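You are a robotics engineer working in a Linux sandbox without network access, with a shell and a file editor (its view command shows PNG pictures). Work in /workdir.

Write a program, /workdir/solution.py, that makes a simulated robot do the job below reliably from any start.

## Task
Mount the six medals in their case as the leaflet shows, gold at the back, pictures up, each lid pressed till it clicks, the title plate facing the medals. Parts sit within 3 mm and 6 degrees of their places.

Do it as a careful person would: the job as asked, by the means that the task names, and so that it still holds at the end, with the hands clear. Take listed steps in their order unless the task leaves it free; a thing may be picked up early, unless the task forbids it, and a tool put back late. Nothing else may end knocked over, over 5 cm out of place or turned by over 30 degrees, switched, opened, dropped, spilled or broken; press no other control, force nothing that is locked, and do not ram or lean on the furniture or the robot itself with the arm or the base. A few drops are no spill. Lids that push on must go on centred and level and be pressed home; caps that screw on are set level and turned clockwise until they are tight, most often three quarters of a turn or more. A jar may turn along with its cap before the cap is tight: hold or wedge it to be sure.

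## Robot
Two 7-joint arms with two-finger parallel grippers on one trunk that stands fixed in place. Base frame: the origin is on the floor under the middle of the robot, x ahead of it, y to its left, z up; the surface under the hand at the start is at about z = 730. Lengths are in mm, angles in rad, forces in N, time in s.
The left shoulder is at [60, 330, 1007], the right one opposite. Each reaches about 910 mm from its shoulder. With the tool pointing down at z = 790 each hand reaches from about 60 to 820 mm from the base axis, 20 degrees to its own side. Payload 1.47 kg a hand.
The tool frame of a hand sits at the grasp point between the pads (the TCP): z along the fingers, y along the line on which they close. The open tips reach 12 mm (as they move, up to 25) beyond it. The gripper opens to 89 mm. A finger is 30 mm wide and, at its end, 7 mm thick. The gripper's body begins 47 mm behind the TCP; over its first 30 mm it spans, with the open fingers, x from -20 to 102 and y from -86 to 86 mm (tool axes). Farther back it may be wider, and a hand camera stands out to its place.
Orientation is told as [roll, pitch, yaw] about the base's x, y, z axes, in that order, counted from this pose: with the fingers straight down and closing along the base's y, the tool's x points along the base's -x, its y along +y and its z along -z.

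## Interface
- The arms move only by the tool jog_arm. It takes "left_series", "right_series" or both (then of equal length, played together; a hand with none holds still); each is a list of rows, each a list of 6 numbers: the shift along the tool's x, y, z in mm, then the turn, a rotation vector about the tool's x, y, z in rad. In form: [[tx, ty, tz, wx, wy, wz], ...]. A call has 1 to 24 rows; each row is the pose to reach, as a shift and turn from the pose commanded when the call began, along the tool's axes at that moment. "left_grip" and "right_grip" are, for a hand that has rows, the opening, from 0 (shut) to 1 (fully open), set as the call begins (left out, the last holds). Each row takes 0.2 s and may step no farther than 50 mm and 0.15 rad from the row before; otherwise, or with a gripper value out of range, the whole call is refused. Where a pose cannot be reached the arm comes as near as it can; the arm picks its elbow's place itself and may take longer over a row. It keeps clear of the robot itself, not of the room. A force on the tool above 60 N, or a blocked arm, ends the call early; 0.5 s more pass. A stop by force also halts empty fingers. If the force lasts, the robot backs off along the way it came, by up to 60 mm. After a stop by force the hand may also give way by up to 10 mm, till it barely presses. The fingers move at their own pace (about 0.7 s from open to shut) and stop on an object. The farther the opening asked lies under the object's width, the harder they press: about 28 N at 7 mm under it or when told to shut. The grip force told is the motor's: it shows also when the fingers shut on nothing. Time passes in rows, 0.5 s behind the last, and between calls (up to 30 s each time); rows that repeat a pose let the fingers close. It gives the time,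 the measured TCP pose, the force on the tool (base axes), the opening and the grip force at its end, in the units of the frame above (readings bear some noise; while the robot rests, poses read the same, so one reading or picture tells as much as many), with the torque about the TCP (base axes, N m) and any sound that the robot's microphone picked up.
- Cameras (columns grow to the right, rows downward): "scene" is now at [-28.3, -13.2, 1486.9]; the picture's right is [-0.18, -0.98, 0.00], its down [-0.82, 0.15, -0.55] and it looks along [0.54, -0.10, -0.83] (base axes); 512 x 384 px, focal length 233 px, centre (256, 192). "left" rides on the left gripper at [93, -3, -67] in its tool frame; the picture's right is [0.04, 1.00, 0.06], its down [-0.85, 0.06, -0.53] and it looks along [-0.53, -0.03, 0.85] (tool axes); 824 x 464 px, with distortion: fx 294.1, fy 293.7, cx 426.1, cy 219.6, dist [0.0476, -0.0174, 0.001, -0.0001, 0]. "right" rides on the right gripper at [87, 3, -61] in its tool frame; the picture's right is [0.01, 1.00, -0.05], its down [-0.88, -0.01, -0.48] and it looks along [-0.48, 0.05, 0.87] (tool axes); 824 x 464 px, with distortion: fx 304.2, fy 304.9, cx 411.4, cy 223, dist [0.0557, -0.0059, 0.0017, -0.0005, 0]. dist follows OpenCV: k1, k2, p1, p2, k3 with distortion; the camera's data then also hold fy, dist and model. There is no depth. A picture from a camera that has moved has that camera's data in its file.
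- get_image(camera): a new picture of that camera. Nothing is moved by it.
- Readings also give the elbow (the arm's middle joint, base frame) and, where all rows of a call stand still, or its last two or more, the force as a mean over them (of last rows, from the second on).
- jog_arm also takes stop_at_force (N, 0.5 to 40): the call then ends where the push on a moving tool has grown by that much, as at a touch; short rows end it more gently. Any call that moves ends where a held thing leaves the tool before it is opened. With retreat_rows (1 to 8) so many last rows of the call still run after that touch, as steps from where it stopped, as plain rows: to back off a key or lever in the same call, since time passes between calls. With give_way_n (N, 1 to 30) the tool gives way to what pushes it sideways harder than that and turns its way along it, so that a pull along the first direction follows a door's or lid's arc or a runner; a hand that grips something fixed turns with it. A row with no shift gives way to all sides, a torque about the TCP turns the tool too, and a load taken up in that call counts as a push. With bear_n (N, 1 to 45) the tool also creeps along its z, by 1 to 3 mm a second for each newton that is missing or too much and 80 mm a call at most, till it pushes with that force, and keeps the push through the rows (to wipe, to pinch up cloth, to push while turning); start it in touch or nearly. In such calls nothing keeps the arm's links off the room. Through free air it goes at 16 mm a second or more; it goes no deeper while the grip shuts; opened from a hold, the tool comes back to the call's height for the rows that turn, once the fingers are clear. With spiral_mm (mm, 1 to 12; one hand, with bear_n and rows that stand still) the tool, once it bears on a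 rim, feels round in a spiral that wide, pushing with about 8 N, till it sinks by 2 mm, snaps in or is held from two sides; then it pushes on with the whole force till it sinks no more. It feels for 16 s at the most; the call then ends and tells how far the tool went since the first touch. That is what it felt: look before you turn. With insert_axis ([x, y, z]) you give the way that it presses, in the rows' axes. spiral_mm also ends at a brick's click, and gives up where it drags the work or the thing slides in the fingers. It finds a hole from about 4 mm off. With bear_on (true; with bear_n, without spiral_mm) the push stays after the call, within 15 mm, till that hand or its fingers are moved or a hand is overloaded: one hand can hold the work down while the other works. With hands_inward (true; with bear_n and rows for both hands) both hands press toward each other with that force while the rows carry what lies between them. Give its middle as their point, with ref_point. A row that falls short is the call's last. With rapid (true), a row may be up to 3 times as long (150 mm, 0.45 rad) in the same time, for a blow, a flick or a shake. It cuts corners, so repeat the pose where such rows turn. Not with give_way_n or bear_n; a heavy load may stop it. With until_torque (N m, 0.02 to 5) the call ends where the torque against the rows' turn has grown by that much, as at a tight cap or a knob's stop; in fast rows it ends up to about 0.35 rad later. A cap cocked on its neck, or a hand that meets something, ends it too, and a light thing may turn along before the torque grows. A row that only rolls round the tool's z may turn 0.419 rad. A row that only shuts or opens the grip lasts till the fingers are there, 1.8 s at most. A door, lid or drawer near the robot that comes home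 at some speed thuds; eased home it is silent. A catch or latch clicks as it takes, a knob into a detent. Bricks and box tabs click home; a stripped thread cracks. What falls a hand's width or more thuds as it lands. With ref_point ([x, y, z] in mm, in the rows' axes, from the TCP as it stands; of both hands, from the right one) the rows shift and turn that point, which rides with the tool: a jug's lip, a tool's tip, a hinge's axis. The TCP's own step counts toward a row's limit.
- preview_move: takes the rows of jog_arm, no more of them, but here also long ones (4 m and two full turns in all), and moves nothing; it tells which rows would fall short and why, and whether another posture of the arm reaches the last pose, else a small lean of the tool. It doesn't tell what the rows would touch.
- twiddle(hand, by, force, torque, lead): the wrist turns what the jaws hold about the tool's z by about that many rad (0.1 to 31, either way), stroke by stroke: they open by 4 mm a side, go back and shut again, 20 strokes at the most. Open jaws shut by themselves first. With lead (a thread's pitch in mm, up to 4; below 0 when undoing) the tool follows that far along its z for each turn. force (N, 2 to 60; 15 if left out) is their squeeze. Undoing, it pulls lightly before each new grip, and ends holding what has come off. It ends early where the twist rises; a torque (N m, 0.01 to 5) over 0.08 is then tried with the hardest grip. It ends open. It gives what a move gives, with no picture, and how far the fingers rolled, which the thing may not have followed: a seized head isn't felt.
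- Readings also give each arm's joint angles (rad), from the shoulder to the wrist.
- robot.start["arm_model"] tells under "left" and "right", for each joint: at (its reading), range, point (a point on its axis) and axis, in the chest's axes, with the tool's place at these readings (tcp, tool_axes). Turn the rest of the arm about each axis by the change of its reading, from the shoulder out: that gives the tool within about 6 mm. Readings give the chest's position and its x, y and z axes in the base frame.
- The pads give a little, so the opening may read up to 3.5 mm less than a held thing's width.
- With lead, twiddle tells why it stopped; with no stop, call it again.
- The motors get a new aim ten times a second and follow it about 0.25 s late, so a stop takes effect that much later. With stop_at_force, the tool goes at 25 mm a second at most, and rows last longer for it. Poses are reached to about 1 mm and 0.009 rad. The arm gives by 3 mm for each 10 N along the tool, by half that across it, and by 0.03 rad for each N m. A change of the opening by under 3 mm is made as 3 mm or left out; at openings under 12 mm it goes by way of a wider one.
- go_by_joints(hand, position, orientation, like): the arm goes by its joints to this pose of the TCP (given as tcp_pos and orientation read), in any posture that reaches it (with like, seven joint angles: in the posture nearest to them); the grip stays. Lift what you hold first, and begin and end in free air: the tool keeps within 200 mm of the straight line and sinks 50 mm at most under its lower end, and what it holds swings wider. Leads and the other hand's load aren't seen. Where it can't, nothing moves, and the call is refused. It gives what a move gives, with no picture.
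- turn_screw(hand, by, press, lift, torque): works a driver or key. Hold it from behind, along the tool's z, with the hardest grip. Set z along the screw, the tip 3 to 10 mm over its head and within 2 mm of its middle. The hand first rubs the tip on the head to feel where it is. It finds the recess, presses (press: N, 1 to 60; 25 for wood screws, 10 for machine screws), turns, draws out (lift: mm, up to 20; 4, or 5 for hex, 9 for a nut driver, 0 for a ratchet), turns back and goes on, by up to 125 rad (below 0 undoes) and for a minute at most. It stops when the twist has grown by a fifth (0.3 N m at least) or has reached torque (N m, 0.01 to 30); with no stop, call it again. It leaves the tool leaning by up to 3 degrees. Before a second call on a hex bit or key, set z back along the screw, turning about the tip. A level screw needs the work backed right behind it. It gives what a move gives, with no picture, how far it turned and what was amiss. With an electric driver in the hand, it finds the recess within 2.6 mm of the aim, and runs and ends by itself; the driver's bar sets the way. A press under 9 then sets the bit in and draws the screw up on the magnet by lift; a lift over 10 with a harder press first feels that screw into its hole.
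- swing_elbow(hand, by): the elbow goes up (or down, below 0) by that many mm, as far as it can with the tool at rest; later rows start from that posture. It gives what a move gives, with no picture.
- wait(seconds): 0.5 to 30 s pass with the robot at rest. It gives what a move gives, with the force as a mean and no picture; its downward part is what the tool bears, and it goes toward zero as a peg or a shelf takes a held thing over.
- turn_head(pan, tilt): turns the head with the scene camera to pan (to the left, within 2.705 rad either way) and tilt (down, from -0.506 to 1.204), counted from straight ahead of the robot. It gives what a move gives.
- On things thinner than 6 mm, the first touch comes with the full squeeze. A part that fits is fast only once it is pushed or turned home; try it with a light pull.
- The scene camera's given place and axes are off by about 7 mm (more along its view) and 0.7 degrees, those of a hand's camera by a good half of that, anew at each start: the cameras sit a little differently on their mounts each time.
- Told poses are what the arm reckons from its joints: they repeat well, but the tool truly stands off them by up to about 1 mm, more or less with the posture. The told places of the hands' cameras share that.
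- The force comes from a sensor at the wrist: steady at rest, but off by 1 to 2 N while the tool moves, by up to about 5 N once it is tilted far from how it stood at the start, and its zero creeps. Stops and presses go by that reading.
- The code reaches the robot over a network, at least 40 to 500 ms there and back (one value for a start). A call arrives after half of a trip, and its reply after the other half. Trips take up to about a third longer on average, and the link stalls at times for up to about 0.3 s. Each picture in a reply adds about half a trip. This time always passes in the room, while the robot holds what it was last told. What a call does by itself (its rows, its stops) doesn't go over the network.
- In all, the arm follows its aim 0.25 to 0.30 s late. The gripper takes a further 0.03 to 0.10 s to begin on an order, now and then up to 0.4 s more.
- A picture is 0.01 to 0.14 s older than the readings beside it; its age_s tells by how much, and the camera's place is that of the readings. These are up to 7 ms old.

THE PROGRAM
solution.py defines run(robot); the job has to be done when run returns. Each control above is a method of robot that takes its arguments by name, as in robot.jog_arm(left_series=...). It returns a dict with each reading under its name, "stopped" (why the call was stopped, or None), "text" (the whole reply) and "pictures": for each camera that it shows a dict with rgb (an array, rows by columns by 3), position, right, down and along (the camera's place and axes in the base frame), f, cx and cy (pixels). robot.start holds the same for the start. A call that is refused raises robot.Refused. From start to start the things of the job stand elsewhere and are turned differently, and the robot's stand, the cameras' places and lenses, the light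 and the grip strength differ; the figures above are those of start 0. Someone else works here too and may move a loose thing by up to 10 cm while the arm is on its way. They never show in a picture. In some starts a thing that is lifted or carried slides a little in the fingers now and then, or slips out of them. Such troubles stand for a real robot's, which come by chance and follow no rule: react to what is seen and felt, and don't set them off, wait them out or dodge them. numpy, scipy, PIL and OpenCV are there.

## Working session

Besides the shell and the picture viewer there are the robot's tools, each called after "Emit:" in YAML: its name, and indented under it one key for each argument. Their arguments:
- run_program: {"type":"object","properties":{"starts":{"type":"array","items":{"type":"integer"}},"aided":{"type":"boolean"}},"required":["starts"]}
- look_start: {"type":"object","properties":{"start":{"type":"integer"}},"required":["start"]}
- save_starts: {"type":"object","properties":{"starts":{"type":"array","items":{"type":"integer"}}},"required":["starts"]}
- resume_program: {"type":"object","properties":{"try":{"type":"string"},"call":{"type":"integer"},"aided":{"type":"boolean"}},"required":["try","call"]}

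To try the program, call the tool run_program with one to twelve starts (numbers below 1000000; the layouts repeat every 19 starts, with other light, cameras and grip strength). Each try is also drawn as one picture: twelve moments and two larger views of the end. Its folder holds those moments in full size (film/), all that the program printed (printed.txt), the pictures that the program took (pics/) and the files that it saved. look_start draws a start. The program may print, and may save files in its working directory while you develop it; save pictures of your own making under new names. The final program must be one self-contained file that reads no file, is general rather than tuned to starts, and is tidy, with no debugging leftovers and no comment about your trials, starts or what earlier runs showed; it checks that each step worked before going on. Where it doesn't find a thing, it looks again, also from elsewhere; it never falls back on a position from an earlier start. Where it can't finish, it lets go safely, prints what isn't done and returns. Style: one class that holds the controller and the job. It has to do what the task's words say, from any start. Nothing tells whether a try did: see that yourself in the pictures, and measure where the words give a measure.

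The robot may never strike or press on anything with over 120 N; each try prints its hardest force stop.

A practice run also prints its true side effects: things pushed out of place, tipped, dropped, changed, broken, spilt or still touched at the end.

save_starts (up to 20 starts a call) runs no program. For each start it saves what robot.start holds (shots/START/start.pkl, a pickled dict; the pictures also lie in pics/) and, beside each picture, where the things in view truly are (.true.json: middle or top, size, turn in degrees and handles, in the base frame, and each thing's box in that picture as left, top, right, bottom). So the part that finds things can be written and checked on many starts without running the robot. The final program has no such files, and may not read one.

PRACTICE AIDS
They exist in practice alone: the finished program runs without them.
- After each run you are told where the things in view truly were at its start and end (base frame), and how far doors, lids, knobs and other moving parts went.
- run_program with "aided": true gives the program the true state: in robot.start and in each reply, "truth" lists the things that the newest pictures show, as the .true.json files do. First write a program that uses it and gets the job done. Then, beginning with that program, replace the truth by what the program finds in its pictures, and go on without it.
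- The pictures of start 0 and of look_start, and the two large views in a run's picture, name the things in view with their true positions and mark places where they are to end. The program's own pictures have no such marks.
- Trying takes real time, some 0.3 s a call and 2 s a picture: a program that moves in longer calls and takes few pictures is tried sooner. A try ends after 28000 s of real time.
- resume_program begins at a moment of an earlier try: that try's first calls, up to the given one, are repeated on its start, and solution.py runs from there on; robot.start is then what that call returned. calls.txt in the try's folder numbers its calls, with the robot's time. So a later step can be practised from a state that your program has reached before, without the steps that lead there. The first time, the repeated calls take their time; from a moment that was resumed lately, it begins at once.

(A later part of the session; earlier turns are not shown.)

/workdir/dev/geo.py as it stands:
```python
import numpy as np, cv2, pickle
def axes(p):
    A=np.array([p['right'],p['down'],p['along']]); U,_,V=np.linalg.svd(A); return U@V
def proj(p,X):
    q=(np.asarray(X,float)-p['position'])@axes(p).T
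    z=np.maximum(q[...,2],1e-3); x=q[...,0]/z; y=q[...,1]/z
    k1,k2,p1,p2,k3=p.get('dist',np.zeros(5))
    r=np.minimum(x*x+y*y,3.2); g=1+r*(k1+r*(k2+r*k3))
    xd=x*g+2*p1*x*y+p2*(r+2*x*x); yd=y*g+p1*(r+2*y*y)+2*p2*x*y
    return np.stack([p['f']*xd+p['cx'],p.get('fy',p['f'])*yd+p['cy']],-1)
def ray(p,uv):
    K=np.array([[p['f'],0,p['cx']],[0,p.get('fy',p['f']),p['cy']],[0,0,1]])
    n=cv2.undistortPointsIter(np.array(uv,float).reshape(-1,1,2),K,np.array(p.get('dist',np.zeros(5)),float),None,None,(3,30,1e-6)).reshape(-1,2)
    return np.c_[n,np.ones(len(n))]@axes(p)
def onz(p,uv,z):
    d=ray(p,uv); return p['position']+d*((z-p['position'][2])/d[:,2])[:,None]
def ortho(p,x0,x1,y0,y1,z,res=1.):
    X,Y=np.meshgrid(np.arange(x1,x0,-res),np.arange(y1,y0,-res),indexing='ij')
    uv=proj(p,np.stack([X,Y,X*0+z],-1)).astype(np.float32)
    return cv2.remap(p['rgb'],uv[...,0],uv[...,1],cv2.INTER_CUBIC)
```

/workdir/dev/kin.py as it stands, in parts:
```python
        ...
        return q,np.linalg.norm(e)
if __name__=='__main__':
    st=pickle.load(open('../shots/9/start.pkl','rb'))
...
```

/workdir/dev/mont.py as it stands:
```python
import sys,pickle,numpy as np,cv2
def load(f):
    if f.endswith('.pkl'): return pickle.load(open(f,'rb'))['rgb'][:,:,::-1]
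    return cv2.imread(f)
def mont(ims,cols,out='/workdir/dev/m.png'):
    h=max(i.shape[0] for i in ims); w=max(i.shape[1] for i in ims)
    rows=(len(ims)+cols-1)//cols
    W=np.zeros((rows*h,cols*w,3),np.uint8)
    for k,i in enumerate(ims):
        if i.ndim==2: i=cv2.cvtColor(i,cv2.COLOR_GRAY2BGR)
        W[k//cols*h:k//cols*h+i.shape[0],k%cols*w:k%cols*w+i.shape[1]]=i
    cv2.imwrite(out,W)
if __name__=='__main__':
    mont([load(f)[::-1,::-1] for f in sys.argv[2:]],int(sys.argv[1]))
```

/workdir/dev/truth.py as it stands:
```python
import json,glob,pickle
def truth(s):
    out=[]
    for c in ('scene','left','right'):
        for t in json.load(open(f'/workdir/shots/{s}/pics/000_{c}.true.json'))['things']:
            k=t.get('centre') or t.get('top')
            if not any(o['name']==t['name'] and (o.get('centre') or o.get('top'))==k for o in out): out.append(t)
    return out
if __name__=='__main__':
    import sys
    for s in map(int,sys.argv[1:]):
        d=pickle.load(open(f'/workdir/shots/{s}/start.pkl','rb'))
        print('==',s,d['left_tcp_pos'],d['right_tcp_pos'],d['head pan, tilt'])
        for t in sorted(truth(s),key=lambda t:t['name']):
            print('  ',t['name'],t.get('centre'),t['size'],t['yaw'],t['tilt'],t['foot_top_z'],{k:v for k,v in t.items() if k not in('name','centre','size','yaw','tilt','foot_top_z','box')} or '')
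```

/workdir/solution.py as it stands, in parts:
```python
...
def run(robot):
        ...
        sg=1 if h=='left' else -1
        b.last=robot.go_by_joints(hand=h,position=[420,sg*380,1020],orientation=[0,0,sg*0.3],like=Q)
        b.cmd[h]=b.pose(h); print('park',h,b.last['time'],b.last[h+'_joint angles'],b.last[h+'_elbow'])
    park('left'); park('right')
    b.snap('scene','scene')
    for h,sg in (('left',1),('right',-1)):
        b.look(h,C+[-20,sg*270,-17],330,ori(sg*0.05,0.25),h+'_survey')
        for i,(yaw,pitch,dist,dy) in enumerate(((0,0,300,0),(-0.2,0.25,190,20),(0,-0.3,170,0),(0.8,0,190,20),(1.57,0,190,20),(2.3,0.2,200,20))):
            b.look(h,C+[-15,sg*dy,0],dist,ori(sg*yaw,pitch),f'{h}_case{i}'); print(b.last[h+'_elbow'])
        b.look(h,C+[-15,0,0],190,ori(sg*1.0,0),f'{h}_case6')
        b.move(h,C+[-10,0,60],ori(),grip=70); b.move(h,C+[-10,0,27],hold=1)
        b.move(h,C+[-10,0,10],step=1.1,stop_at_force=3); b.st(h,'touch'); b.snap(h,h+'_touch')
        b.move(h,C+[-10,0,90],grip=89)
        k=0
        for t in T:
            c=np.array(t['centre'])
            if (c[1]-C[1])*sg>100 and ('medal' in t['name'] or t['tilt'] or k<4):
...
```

View /workdir/dev/m.png

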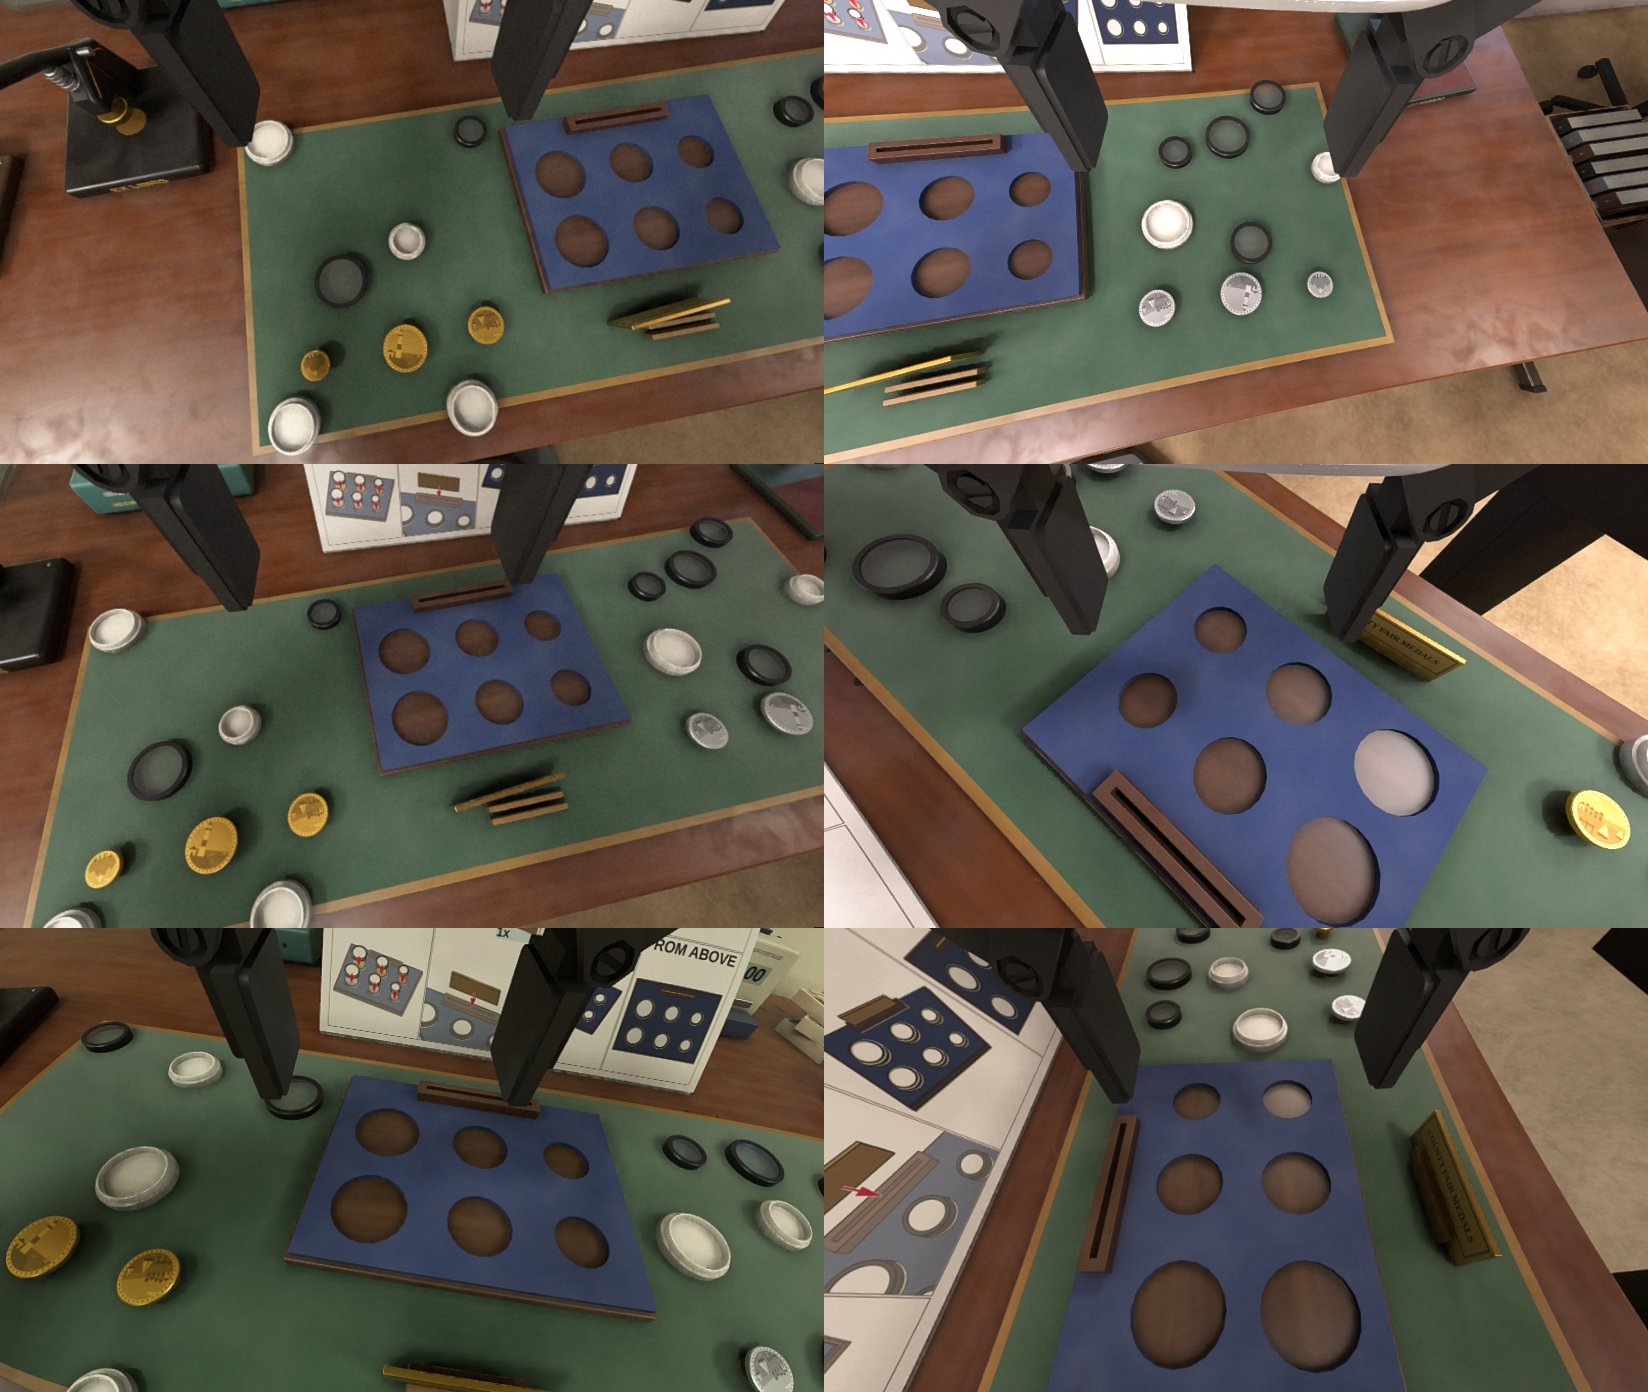

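```bash
cd /workdir
cat > dev/ba.py <<'E'
import numpy as np, cv2, pickle, glob, sys
from geo import *
from scipy.spatial.transform import Rotation as Rot
from scipy.optimize import least_squares
from scipy.ndimage import gaussian_filter1d
def corr(p,d):
    A=axes(p); q=dict(p); q['position']=p['position']+A.T@d[:3]
    A=Rot.from_rotvec(d[3:]/100).as_matrix().T@A; q['right'],q['down'],q['along']=A; return q
def edges(p,X,N,R,feat=None):
    uv=proj(p,X); T=N; t=proj(p,X+T*.1)-uv; t/=np.linalg.norm(t,axis=1)[:,None]+1e-12; n=np.c_[t[:,1],-t[:,0]]
    s=np.arange(-R-2,R+2.01,.25); S=(uv[:,None]+s[None,:,None]*n[:,None]).astype(np.float32)
    img=p['rgb'].astype(np.float32)
    pr=sum(cv2.remap(img,S[...,0]+k*t[:,:1].astype(np.float32),S[...,1]+k*t[:,1:].astype(np.float32),cv2.INTER_CUBIC) for k in(-1,0,1))/3
    g=np.linalg.norm(gaussian_filter1d(pr,2.5,axis=1,order=1),axis=2)*4
    sc=g*np.exp(-.5*(s/R)**2); pk=(g>=np.roll(g,1,1))&(g>np.roll(g,-1,1))&(abs(s)<=R)
    i=(sc*pk).argmax(1).clip(1,len(s)-2); k=np.arange(len(X)); a,b,c=g[k,i-1],g[k,i],g[k,i+1]
    o=s[i]+.25*.5*(a-c)/(a-2*b+c-1e-9)
    ok=pk[k,i]&(b>3)&(uv[:,0]>R+3)&(uv[:,0]<821-R)&(uv[:,1]>R+3)&(uv[:,1]<461-R)
    return uv+o[:,None]*n,n,ok
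def circle(c,r,z,n=48):
    a=np.arange(n)*2*np.pi/n; d=np.c_[np.cos(a),np.sin(a),0*a]
    return np.r_[c,z]+r*d,np.c_[-d[:,1],d[:,0],0*a],d
def line(a,b,n):
    a,b=np.array(a,float),np.array(b,float); t=(np.arange(n)+.5)/n
    return a+t[:,None]*(b-a),np.tile((b-a)/np.linalg.norm(b-a),(n,1))
def casemodel(q):
    X=[];T=[];D=[];K=[]
    for u in(q['u0'],q['u1']):
        for j in range(3):
            for k,z in((0,0),(1,-q['dep'])):
                x,t,d=circle([u,q[f'v{j}']],q[f'r{j}'],z); X+=[x];T+=[t];D+=[d];K+=[np.full(len(x),k)]
    a,b=q['a'],q['b']; C=[(a,b,0),(-a,b,0),(-a,-b,0),(a,-b,0)]
    for i in range(4):
        x,t=line(C[i],C[(i+1)%4],40); X+=[x];T+=[t];D+=[np.c_[-t[:,1],t[:,0],t[:,2]]];K+=[np.full(40,2)]
    R=Rot.from_euler('z',q['yaw']/100).as_matrix()
    return np.vstack(X)@R.T+[q['x'],q['y'],q['z']],np.vstack(T)@R.T,np.vstack(D)@R.T,np.hstack(K)
def caseinit(p,z):
    x0,x1,y0,y1=350,900,-400,400
    o=ortho(p,x0,x1,y0,y1,z).astype(float); m=((o[...,2]>o[...,1]*1.1)&(o[...,2]>o[...,0]*1.1)&(o[...,2]>30)).astype(np.uint8)
    m=cv2.morphologyEx(m,cv2.MORPH_OPEN,np.ones((5,5)))
    c=max(cv2.findContours(m,0,1)[0],key=cv2.contourArea); r=cv2.minAreaRect(c)
    return x1-r[0][1],y1-r[0][0],-np.radians((r[2]+45)%90-45)
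def solve(run,z,names,free=False):
    V={n:pickle.load(open(f'../runs/{run}/{n}.pkl','rb')) for n in names}
    x,y,yaw=caseinit(V[names[0]],z)
    q=dict(x=x,y=y,z=z,yaw=yaw*100,u0=-48,u1=26,v0=76,v1=0,v2=-76,r0=27,r1=23.5,r2=19.5,dep=4.6,a=88,b=119)
    for h in'lr':
        for i in range(6): q[f'{h}{i}']=0
    for n in names:
        for i in range(6): q[f'{n}_{i}']=0
    keys=list(q)
    def view(q,n): return corr(V[n],np.array([q[f'{n[0]}{i}']+q[f'{n}_{i}'] for i in range(6)]))
    for R in(12,9,6,3,2,1.5):
        X,T,D,K=casemodel(q); obs={}
        for n in names:
            v=view(q,n); f=((v['position']-X)*D).sum(1)/np.linalg.norm(v['position']-X,axis=1)
            uv,nn,ok=edges(v,X,T,R); obs[n]=uv,nn,ok&np.where(K==1,f<-.25,np.where(K==0,(f>0.05)|((f<-.3)&(R<3)),f>0.05))
        def res(x):
            q=dict(zip(keys,x)); X=casemodel(q)[0]
            r=[((proj(view(q,n),X[ok])-uv[ok])*nn[ok]).sum(1) for n,(uv,nn,ok) in obs.items()]
            r=np.hstack(r); c=R/5; r=np.sign(r)*c*np.sqrt(np.log1p((r/c)**2))
            return np.r_[r,[q[k]*(8 if R<4 else 30) for k in keys if '_' in k]]
        s=least_squares(res,[q[k] for k in keys],max_nfev=6); q=dict(zip(keys,s.x))
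    print(run,'rms',np.sqrt(np.mean(s.fun**2)).round(3),{k:round(float(v),2) for k,v in q.items() if '_' not in k})
    for n in names: print('  ',n,np.round([q[f'{n}_{i}'] for i in range(6)],2))
    pickle.dump(q,open(f'cal_{run}.pkl','wb'))
    ims=[]
    for n in names[1:8:2]:
        im=np.ascontiguousarray(V[n]['rgb'][:,:,::-1]); uv,nn,ok=obs[n]
        for u in proj(view(q,n),casemodel(q)[0][ok]): im[int(round(u[1])),int(round(u[0]))]=(0,255,255)
        ims.append(im)
    from mont import mont; mont(ims,2)
if __name__=='__main__':
    names=[f'{h}_case{i}' for h in('right','left') for i in range(7)]
    for run,z in(('005_start1',759),('005_start9',765),('005_start16',754)): solve(run,z,names)
E
cd dev && time python3 ba.py
```

```text
005_start1 rms 0.329 {'x': 557.18, 'y': -15.97, 'z': 761.59, 'yaw': -3.21, 'u0': -48.6, 'u1': 22.27, 'v0': 78.99, 'v1': 1.64, 'v2': -75.92, 'r0': -2.29, 'r1': 2.38, 'r2': -5.72, 'dep': 7.38, 'a': 91.38, 'b': 122.11, 'l0': -1.26, 'l1': 2.33, 'l2': -3.06, 'l3': 0.84, 'l4': 1.43, 'l5': 0.15, 'r3': -0.21, 'r4': 0.58, 'r5': -0.31}
   right_case0 [-0.02  0.01 -0.04 -0.03 -0.06 -0.02]
   right_case1 [-0.   -0.07 -0.02  0.15 -0.03 -0.  ]
   right_case2 [ 0.04  0.06 -0.06 -0.02  0.11  0.03]
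   right_case3 [-0.04  0.    0.07  0.01 -0.12  0.01]
   right_case4 [-0.02  0.02  0.01 -0.04 -0.03 -0.02]
   right_case5 [ 0.02  0.04  0.07 -0.08  0.04  0.  ]
   right_case6 [0.05 0.02 0.05 0.   0.08 0.01]
   left_case0 [-0.02 -0.04 -0.03  0.11 -0.07  0.01]
   left_case1 [ 0.09  0.02 -0.06 -0.06  0.22  0.05]
   left_case2 [ 0.02 -0.03  0.01  0.1   0.1   0.02]
   left_case3 [ 0.02  0.01 -0.02 -0.04  0.03  0.01]
   left_case4 [ 0.05  0.02 -0.   -0.04  0.13 -0.04]
   left_case5 [-0.06 -0.04  0.07  0.07 -0.15 -0.04]
   left_case6 [-0.1   0.06  0.03 -0.14 -0.27  0.  ]
005_start9 rms 0.349 {'x': 692.7, 'y': -36.38, 'z': 764.05, 'yaw': 11.45, 'u0': -53.4, 'u1': 20.51, 'v0': 71.64, 'v1': -6.06, 'v2': -91.55, 'r0': -1.11, 'r1': 0.31, 'r2': -3.27, 'dep': 7.62, 'a': 88.94, 'b': 119.17, 'l0': -1.63, 'l1': -0.42, 'l2': -1.65, 'l3': 0.27, 'l4': 0.55, 'l5': 0.03, 'r3': -0.88, 'r4': 1.73, 'r5': 0.61}
   right_case0 [-0.03 -0.03  0.02  0.09 -0.13 -0.02]
   right_case1 [ 0.04  0.01  0.03 -0.02  0.13  0.01]
   right_case2 [ 0.02 -0.11  0.04  0.18  0.    0.01]
   right_case3 [ 0.07  0.01  0.02 -0.    0.16 -0.07]
   right_case4 [-0.06  0.04 -0.05 -0.08 -0.15 -0.03]
   right_case5 [-0.01  0.07 -0.11 -0.14 -0.03  0.08]
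   right_case6 [ 0.03  0.02  0.05 -0.03  0.02  0.02]
   left_case0 [-0.01 -0.   -0.02  0.   -0.06  0.03]
   left_case1 [-0.03 -0.   -0.02  0.   -0.11  0.03]
   left_case2 [-0.   -0.03  0.02  0.05  0.04 -0.04]
   left_case3 [ 0.03  0.04 -0.06 -0.02  0.05  0.  ]
   left_case4 [ 0.03 -0.02 -0.07  0.05  0.1   0.01]
   left_case5 [ 0.02  0.01  0.03 -0.04  0.02 -0.06]
   left_case6 [-0.03  0.01  0.12 -0.05 -0.02  0.03]
005_start16 rms 0.332 {'x': 663.7, 'y': -101.49, 'z': 760.34, 'yaw': -4.42, 'u0': -48.69, 'u1': 25.4, 'v0': 94.26, 'v1': 19.09, 'v2': -74.9, 'r0': 0.06, 'r1': 0.09, 'r2': -16.25, 'dep': 4.07, 'a': 86.53, 'b': 117.27, 'l0': 5.01, 'l1': -1.67, 'l2': -4.64, 'l3': -0.38, 'l4': -0.4, 'l5': 0.23, 'r3': -0.76, 'r4': -0.28, 'r5': -0.42}
   right_case0 [-0.    0.02 -0.03 -0.07 -0.02 -0.03]
   right_case1 [ 0.03 -0.01  0.03  0.02  0.04  0.  ]
   right_case2 [ 0.01  0.04 -0.01 -0.1   0.03  0.04]
   right_case3 [-0.08  0.06  0.03 -0.09 -0.24 -0.01]
   right_case4 [-0.    0.06 -0.03 -0.12 -0.    0.04]
   right_case5 [-0.   -0.    0.05  0.04  0.02 -0.  ]
   right_case6 [ 0.06 -0.11  0.    0.31  0.16 -0.05]
   left_case0 [ 0.03 -0.01 -0.03  0.02  0.06  0.01]
   left_case1 [-0.01  0.01 -0.02 -0.02 -0.04  0.01]
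   left_case2 [ 0.01 -0.04  0.05  0.1   0.05  0.03]
   left_case3 [-0.02 -0.03  0.01  0.05 -0.01 -0.04]
   left_case4 [-0.03  0.01  0.   -0.01 -0.06 -0.01]
   left_case5 [-0.01  0.04 -0.01 -0.08 -0.06 -0.  ]
   left_case6 [ 0.02  0.02  0.   -0.06  0.07 -0.  ]
real	0m32.067s
user	0m44.106s
sys	0m0.427s
```

```bash
cd /workdir/dev && sed -i "s/q\[f'r{j}'\]/q[f'R{j}']/; s/r0=27,r1=23.5,r2=19.5/R0=27,R1=23.5,R2=19.5/; s/for R in(12,9,6,3,2,1.5)/for R in(14,12,10,8,6,4,3,2,1.5)/; s/    for n in names: print('  ',n.*/    print('  per-view sd',np.std([[q[f'{n}_{i}'] for i in range(6)] for n in names],axis=0).round(2))/" ba.py && python3 - <<'E'
t=open('ba.py').read()
t=t.replace("return np.r_[r,[q[k]*(8 if R<4 else 30) for k in keys if '_' in k]]","return np.r_[r,[q[k]*((2 if k[-1] in '012' else 6) if R<4 else 30) for k in keys if '_' in k],[(q[k]-q0[k])*(30 if R>7 else 0) for k in keys[4:15]]]").replace("keys=list(q)","keys=list(q); q0=dict(q)")
open('ba.py','w').write(t)
E
time python3 ba.py
```

```text
005_start1 rms 0.164 {'x': 557.61, 'y': -16.07, 'z': 759.45, 'yaw': -4.05, 'u0': -48.51, 'u1': 25.2, 'v0': 75.61, 'v1': -3.94, 'v2': -77.67, 'R0': 27.28, 'R1': 23.44, 'R2': 19.6, 'dep': 0.01, 'a': 90.23, 'b': 120.36, 'l0': 1.33, 'l1': -0.34, 'l2': 1.66, 'l3': 0.32, 'l4': 0.39, 'l5': 1.16, 'r0': -0.8, 'r1': 2.21, 'r2': -0.98, 'r3': 0.09, 'r4': 0.08, 'r5': 0.36}
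  per-view sd [0.1  0.14 0.12 0.05 0.05 0.04]
005_start9 rms 0.162 {'x': 694.92, 'y': -37.38, 'z': 764.7, 'yaw': 11.62, 'u0': -48.74, 'u1': 25.44, 'v0': 76.11, 'v1': -3.98, 'v2': -78.16, 'R0': 27.47, 'R1': 23.58, 'R2': 19.71, 'dep': 0.01, 'a': 90.8, 'b': 121.09, 'l0': -3.15, 'l1': -1.2, 'l2': -6.02, 'l3': 0.15, 'l4': 0.63, 'l5': -0.27, 'r0': 4.97, 'r1': 3.62, 'r2': -6.84, 'r3': -0.46, 'r4': -0.21, 'r5': -0.04}
  per-view sd [0.17 0.09 0.13 0.03 0.06 0.06]
005_start16 rms 0.155 {'x': 664.88, 'y': -101.83, 'z': 752.05, 'yaw': -4.37, 'u0': -46.29, 'u1': 24.04, 'v0': 72.2, 'v1': -3.76, 'v2': -74.11, 'R0': 26.05, 'R1': 22.37, 'R2': 18.71, 'dep': 0.01, 'a': 86.13, 'b': 114.87, 'l0': 3.55, 'l1': -3.6, 'l2': 9.46, 'l3': -0.24, 'l4': -0.28, 'l5': 0.34, 'r0': -0.25, 'r1': -0.08, 'r2': -4.61, 'r3': 0.36, 'r4': -0.44, 'r5': -0.11}
  per-view sd [0.3  0.37 0.23 0.08 0.09 0.09]
real	0m57.462s
user	1m23.251s
sys	0m0.433s
```

View /workdir/dev/m.png

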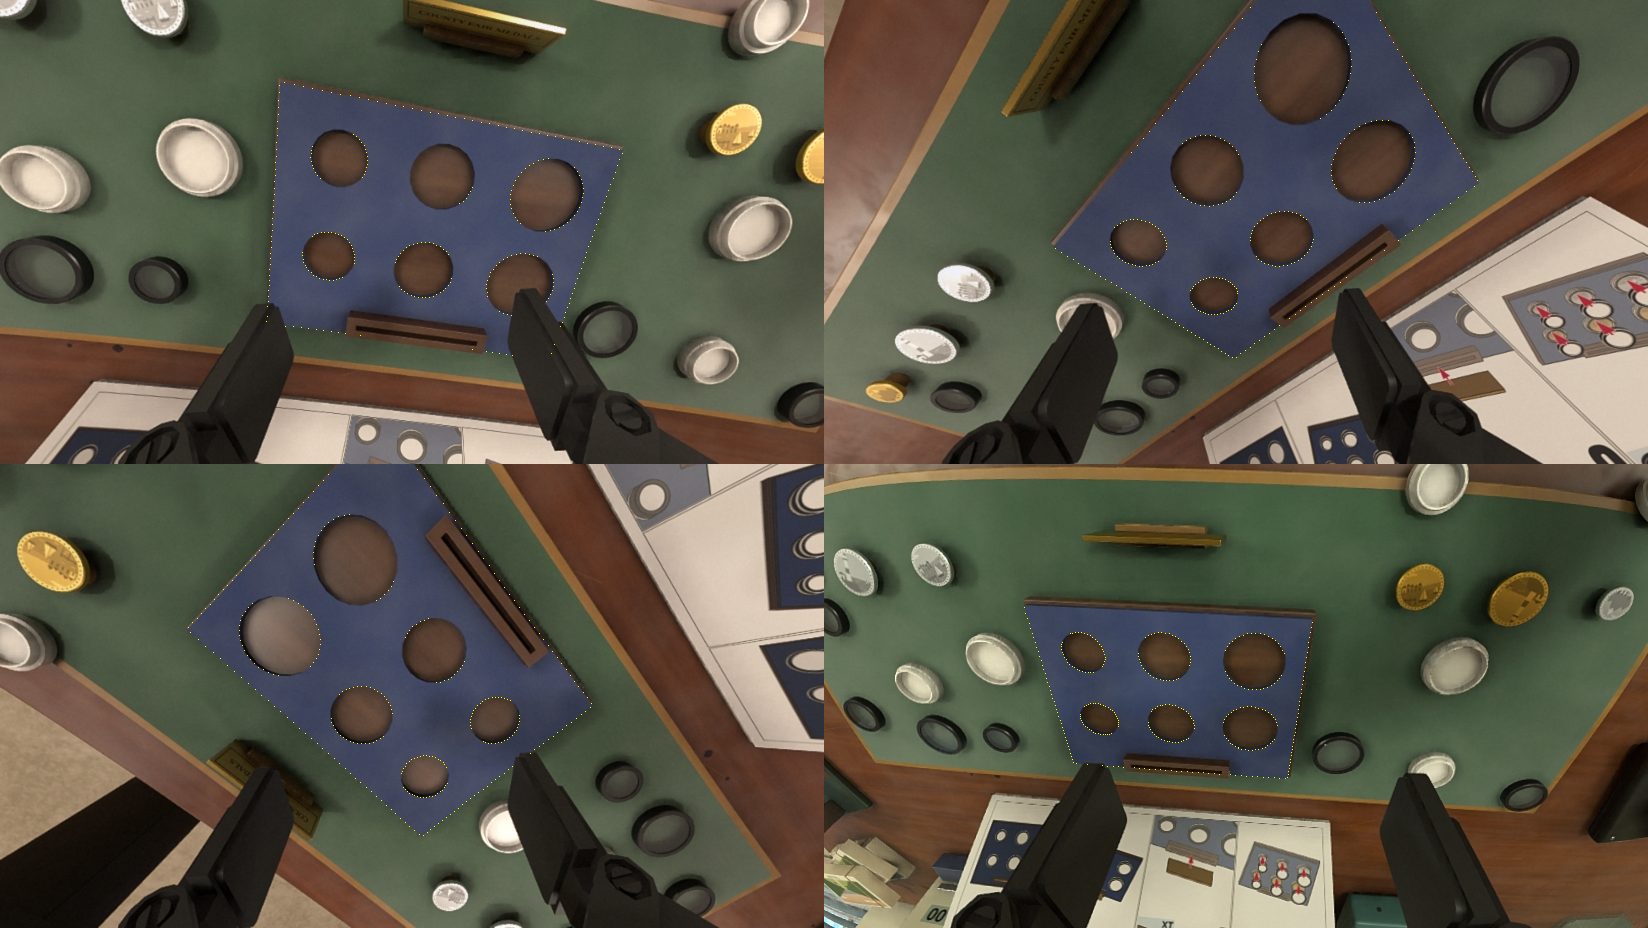

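```bash
cd /workdir/dev
cat > zoom.py <<'E'
from ba import *
from mont import mont
def loadv(run,n):
    q=pickle.load(open(f'cal_{run}.pkl','rb')); p=pickle.load(open(f'../runs/{run}/{n}.pkl','rb'))
    return corr(p,np.array([q[f'{n[0]}{i}'] for i in range(6)]))
if __name__=='__main__':
    ims=[]
    for n in('left_large-capsule_0','left_large-capsule_2','right_large-capsule-lid_13','right_large-gold-medal_1','left_medium-silver-medal_7','left_small-silver-medal_11'):
        for k in'ab':
            p=loadv('005_start1',n+'_'+k); x,y=int(p['cx']),int(p['cy']); r=68 if 'caps' in n else 51
            ims.append(cv2.resize(p['rgb'][y-r:y+r,x-r:x+r,::-1][::-1,::-1],(408,408),interpolation=cv2.INTER_CUBIC))
    mont(ims,4)
E
python3 zoom.py
```

```text
(no output)
```

View /workdir/dev/m.png

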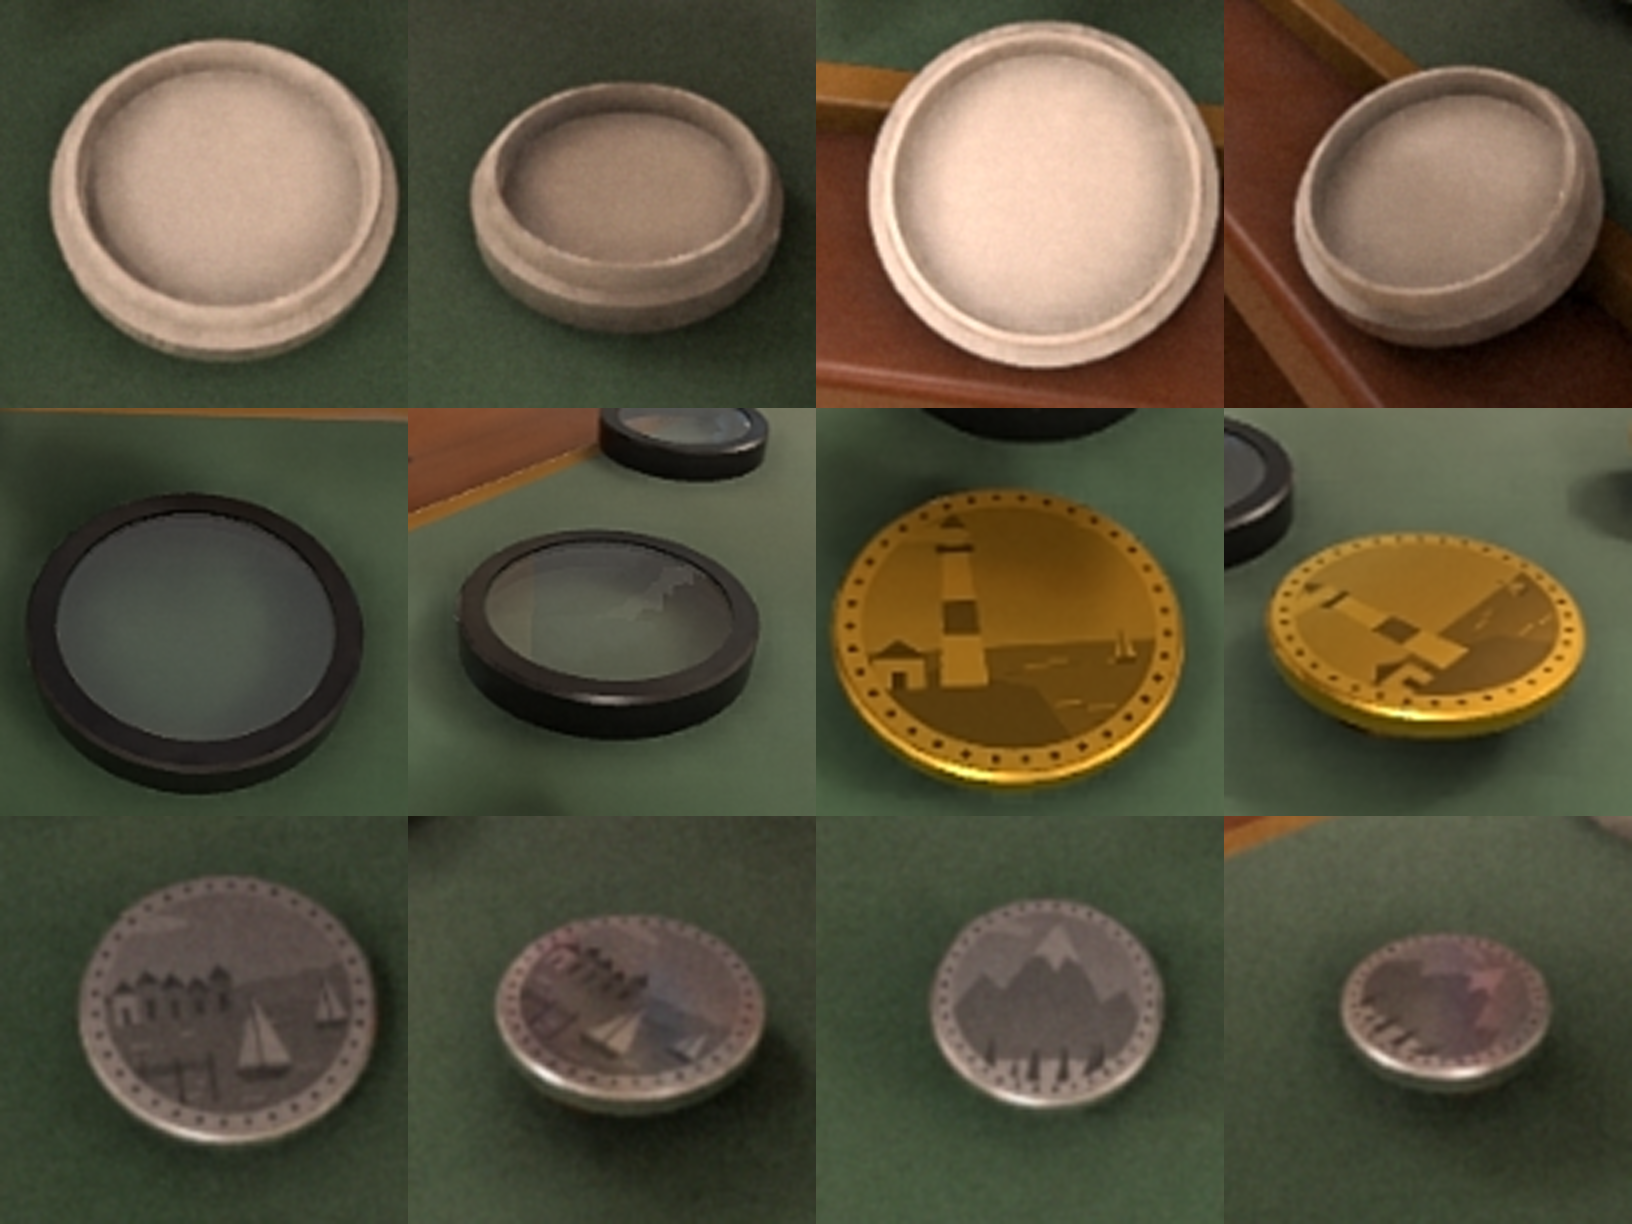

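```bash
cd /workdir/dev && cat > dims.py <<'E'
from zoom import *
from truth import truth
def rev(prof,extra,c,cam,n=72):
    prof=np.array(prof,float); e=np.diff(prof,axis=0); N=np.r_[[[0,-1]],np.c_[e[:,1],-e[:,0]],[[0,1]]]
    X=[];T=[];M=[]
    for i,(r,z) in enumerate(list(prof)+list(extra)):
        x,t,d=circle(c[:2],r,c[2]+z,n); w=cam-x; f=np.c_[(w*d).sum(1),w[:,2]]
        X+=[x];T+=[t];M+=[(f@N[i])*(f@N[i+1])<0 if i<len(prof) else np.ones(n,bool)]
    return np.vstack(X),np.vstack(T),np.hstack(M)
for run,s,sc in(('005_start1',1,1.003),('005_start9',9,1.009)):
  cal=pickle.load(open(f'cal_{run}.pkl','rb')); zm=cal['z']-17.3*sc
  V={f.split('/')[-1][:-4]:None for f in glob.glob(f'../runs/{run}/*.pkl') if 'scene' not in f and (s==1 or 'right' in f)}
  V={n:loadv(run,n) for n in V}
  for t in sorted(truth(s),key=lambda t:t['name'][::-1]):
    if t['tilt'] or 'plate' in t['name']: continue
    c=np.array(t['centre']); R=t['size'][0]/2
    vs=[v for v in V.values() if np.linalg.norm(v['position']-c)<260 and (abs(proj(v,c)-[412,180])<[330,130]).all()]
    if len(vs)<3: continue
    if 'lid' in t['name']:
        q=dict(R=R,z0=0,H=7.7,Rw=R-4.5,Hw=7.7); f=lambda q:([(q['R'],q['z0']),(q['R'],q['H']-.4),(q['R']-.4,q['H'])],[(q['Rw'],q['Hw'])])
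    elif 'medal' in t['name']:
        q=dict(R=R,z0=8.5,H=12.2); f=lambda q:([(q['R']-.5,q['z0']),(q['R'],q['z0']+.5),(q['R'],q['H']-.5),(q['R']-.5,q['H'])],[])
    else:
        q=dict(R=R,z0=0,zb=7.5,Rn=R-2.7,H=12.4,Ri=R-4.3); f=lambda q:([(q['R'],q['z0']),(q['R'],q['zb']),(q['Rn'],q['H'])],[(q['Ri'],q['H'])])
    q.update(x=c[0],y=c[1]); keys=list(q)
    mod=lambda q,v:rev(*f(q),np.array([q['x'],q['y'],zm]),v['position'])
    for Rr in(4,3,2,1.5,1.5):
        obs=[]
        for v in vs:
            X,T,M=mod(q,v); uv,nn,ok=edges(v,X,T,Rr); obs.append((v,uv,nn,ok&M))
        def res(x):
            q=dict(zip(keys,x)); return np.hstack([((proj(v,mod(q,v)[0][ok])-uv[ok])*nn[ok]).sum(1) for v,uv,nn,ok in obs])
        r=least_squares(res,[q[k] for k in keys],loss='cauchy',f_scale=.4,max_nfev=10); q=dict(zip(keys,r.x))
    print(s,t['name'],len(vs),c[:2],{k:round(float(v/(sc if k not in 'xy' else 1)),2) for k,v in q.items()},np.median(abs(r.fun)).round(2))
E
python3 dims.py
python3 - <<'E'
import sys; sys.path.insert(0,'.')
from zoom import *
run='005_start1'; q=pickle.load(open(f'cal_{run}.pkl','rb')); ims=[]
R=Rot.from_euler('z',q['yaw']/100).as_matrix()
for n in('right_case1','right_case4','left_case5','left_touch'):
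  for h in(8,10):
    p=loadv(run,n); U,V=np.meshgrid(np.arange(95,55,-1/6),np.arange(65,-65,-1/6),indexing='ij')
    X=np.stack([U,V,U*0+h],-1)*1.003@R.T+[q['x'],q['y'],q['z']]; uv=proj(p,X).astype(np.float32)
    im=np.clip(cv2.remap(p['rgb'],uv[...,0],uv[...,1],cv2.INTER_CUBIC)[:,:,::-1]*1.8,0,255).astype(np.uint8).copy()
    im[::30,::30]=255; im[1::30,::30]=255; ims.append(im)
mont(ims,2)
E
```

```text
1 large capsule lid 3 [ 626. -251.] {'R': 26.77, 'z0': -0.26, 'H': 7.91, 'Rw': 21.89, 'Hw': 7.59, 'x': 626.8, 'y': -251.56} 0.3
1 large capsule lid 6 [ 499. -200.] {'R': 26.63, 'z0': -0.66, 'H': 7.75, 'Rw': 21.82, 'Hw': 7.31, 'x': 499.06, 'y': -199.99} 0.27
1 medium capsule lid 5 [ 669. -335.] {'R': 22.86, 'z0': -0.02, 'H': 8.1, 'Rw': 17.89, 'Hw': 7.74, 'x': 668.73, 'y': -335.57} 0.2
1 large capsule 6 [546. 172.] {'R': 27.3, 'z0': -0.01, 'zb': 5.48, 'Rn': 23.31, 'H': 11.71, 'Ri': 23.39, 'x': 547.3, 'y': 171.63} 0.46
1 small capsule 5 [ 517. -392.] {'R': 18.94, 'z0': 0.78, 'zb': 8.21, 'Rn': 15.86, 'H': 12.48, 'Ri': 15.84, 'x': 516.88, 'y': -392.34} 0.32
1 medium capsule 6 [385. 148.] {'R': 22.97, 'z0': 0.77, 'zb': 7.84, 'Rn': 19.21, 'H': 12.64, 'Ri': 18.42, 'x': 385.15, 'y': 147.75} 0.36
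1 large gold medal 8 [ 429. -294.] {'R': 20.93, 'z0': 8.09, 'H': 12.55, 'x': 429.32, 'y': -294.4} 0.27
1 small gold medal 6 [ 428. -374.] {'R': 13.19, 'z0': 8.07, 'H': 12.58, 'x': 428.57, 'y': -374.38} 0.34
1 medium gold medal 6 [ 435. -209.] {'R': 17.06, 'z0': 7.89, 'H': 12.5, 'x': 434.75, 'y': -209.83} 0.33
1 large silver medal 7 [449. 270.] {'R': 20.9, 'z0': 7.86, 'H': 12.64, 'x': 448.63, 'y': 270.12} 0.37
1 small silver medal 4 [452. 348.] {'R': 13.45, 'z0': 10.9, 'H': 12.42, 'x': 451.63, 'y': 347.21} 0.29
1 medium silver medal 7 [453. 181.] {'R': 17.37, 'z0': 10.69, 'H': 12.16, 'x': 452.87, 'y': 180.47} 0.32
9 large capsule lid 6 [ 800. -321.] {'R': 26.73, 'z0': -0.1, 'H': 8.06, 'Rw': 21.92, 'Hw': 7.79, 'x': 800.0, 'y': -320.58} 0.29
9 medium capsule lid 4 [ 857. -375.] {'R': 22.82, 'z0': -0.05, 'H': 8.11, 'Rw': 17.69, 'Hw': 7.7, 'x': 856.49, 'y': -374.51} 0.22
9 large capsule 4 [ 691. -249.] {'R': 26.91, 'z0': 1.04, 'zb': 7.72, 'Rn': 22.93, 'H': 12.92, 'Ri': 22.83, 'x': 690.94, 'y': -249.05} 0.38
9 small capsule 6 [ 756. -440.] {'R': 19.18, 'z0': 0.66, 'zb': 7.24, 'Rn': 15.83, 'H': 12.07, 'Ri': 15.87, 'x': 756.63, 'y': -440.3} 0.2
9 large silver medal 7 [ 612. -325.] {'R': 20.95, 'z0': 8.94, 'H': 13.3, 'x': 612.2, 'y': -324.48} 0.28
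9 small silver medal 5 [ 617. -409.] {'R': 13.21, 'z0': 8.63, 'H': 13.03, 'x': 617.48, 'y': -408.73} 0.29
9 medium silver medal 5 [ 603. -240.] {'R': 17.4, 'z0': 11.68, 'H': 12.8, 'x': 602.27, 'y': -239.87} 0.29
```

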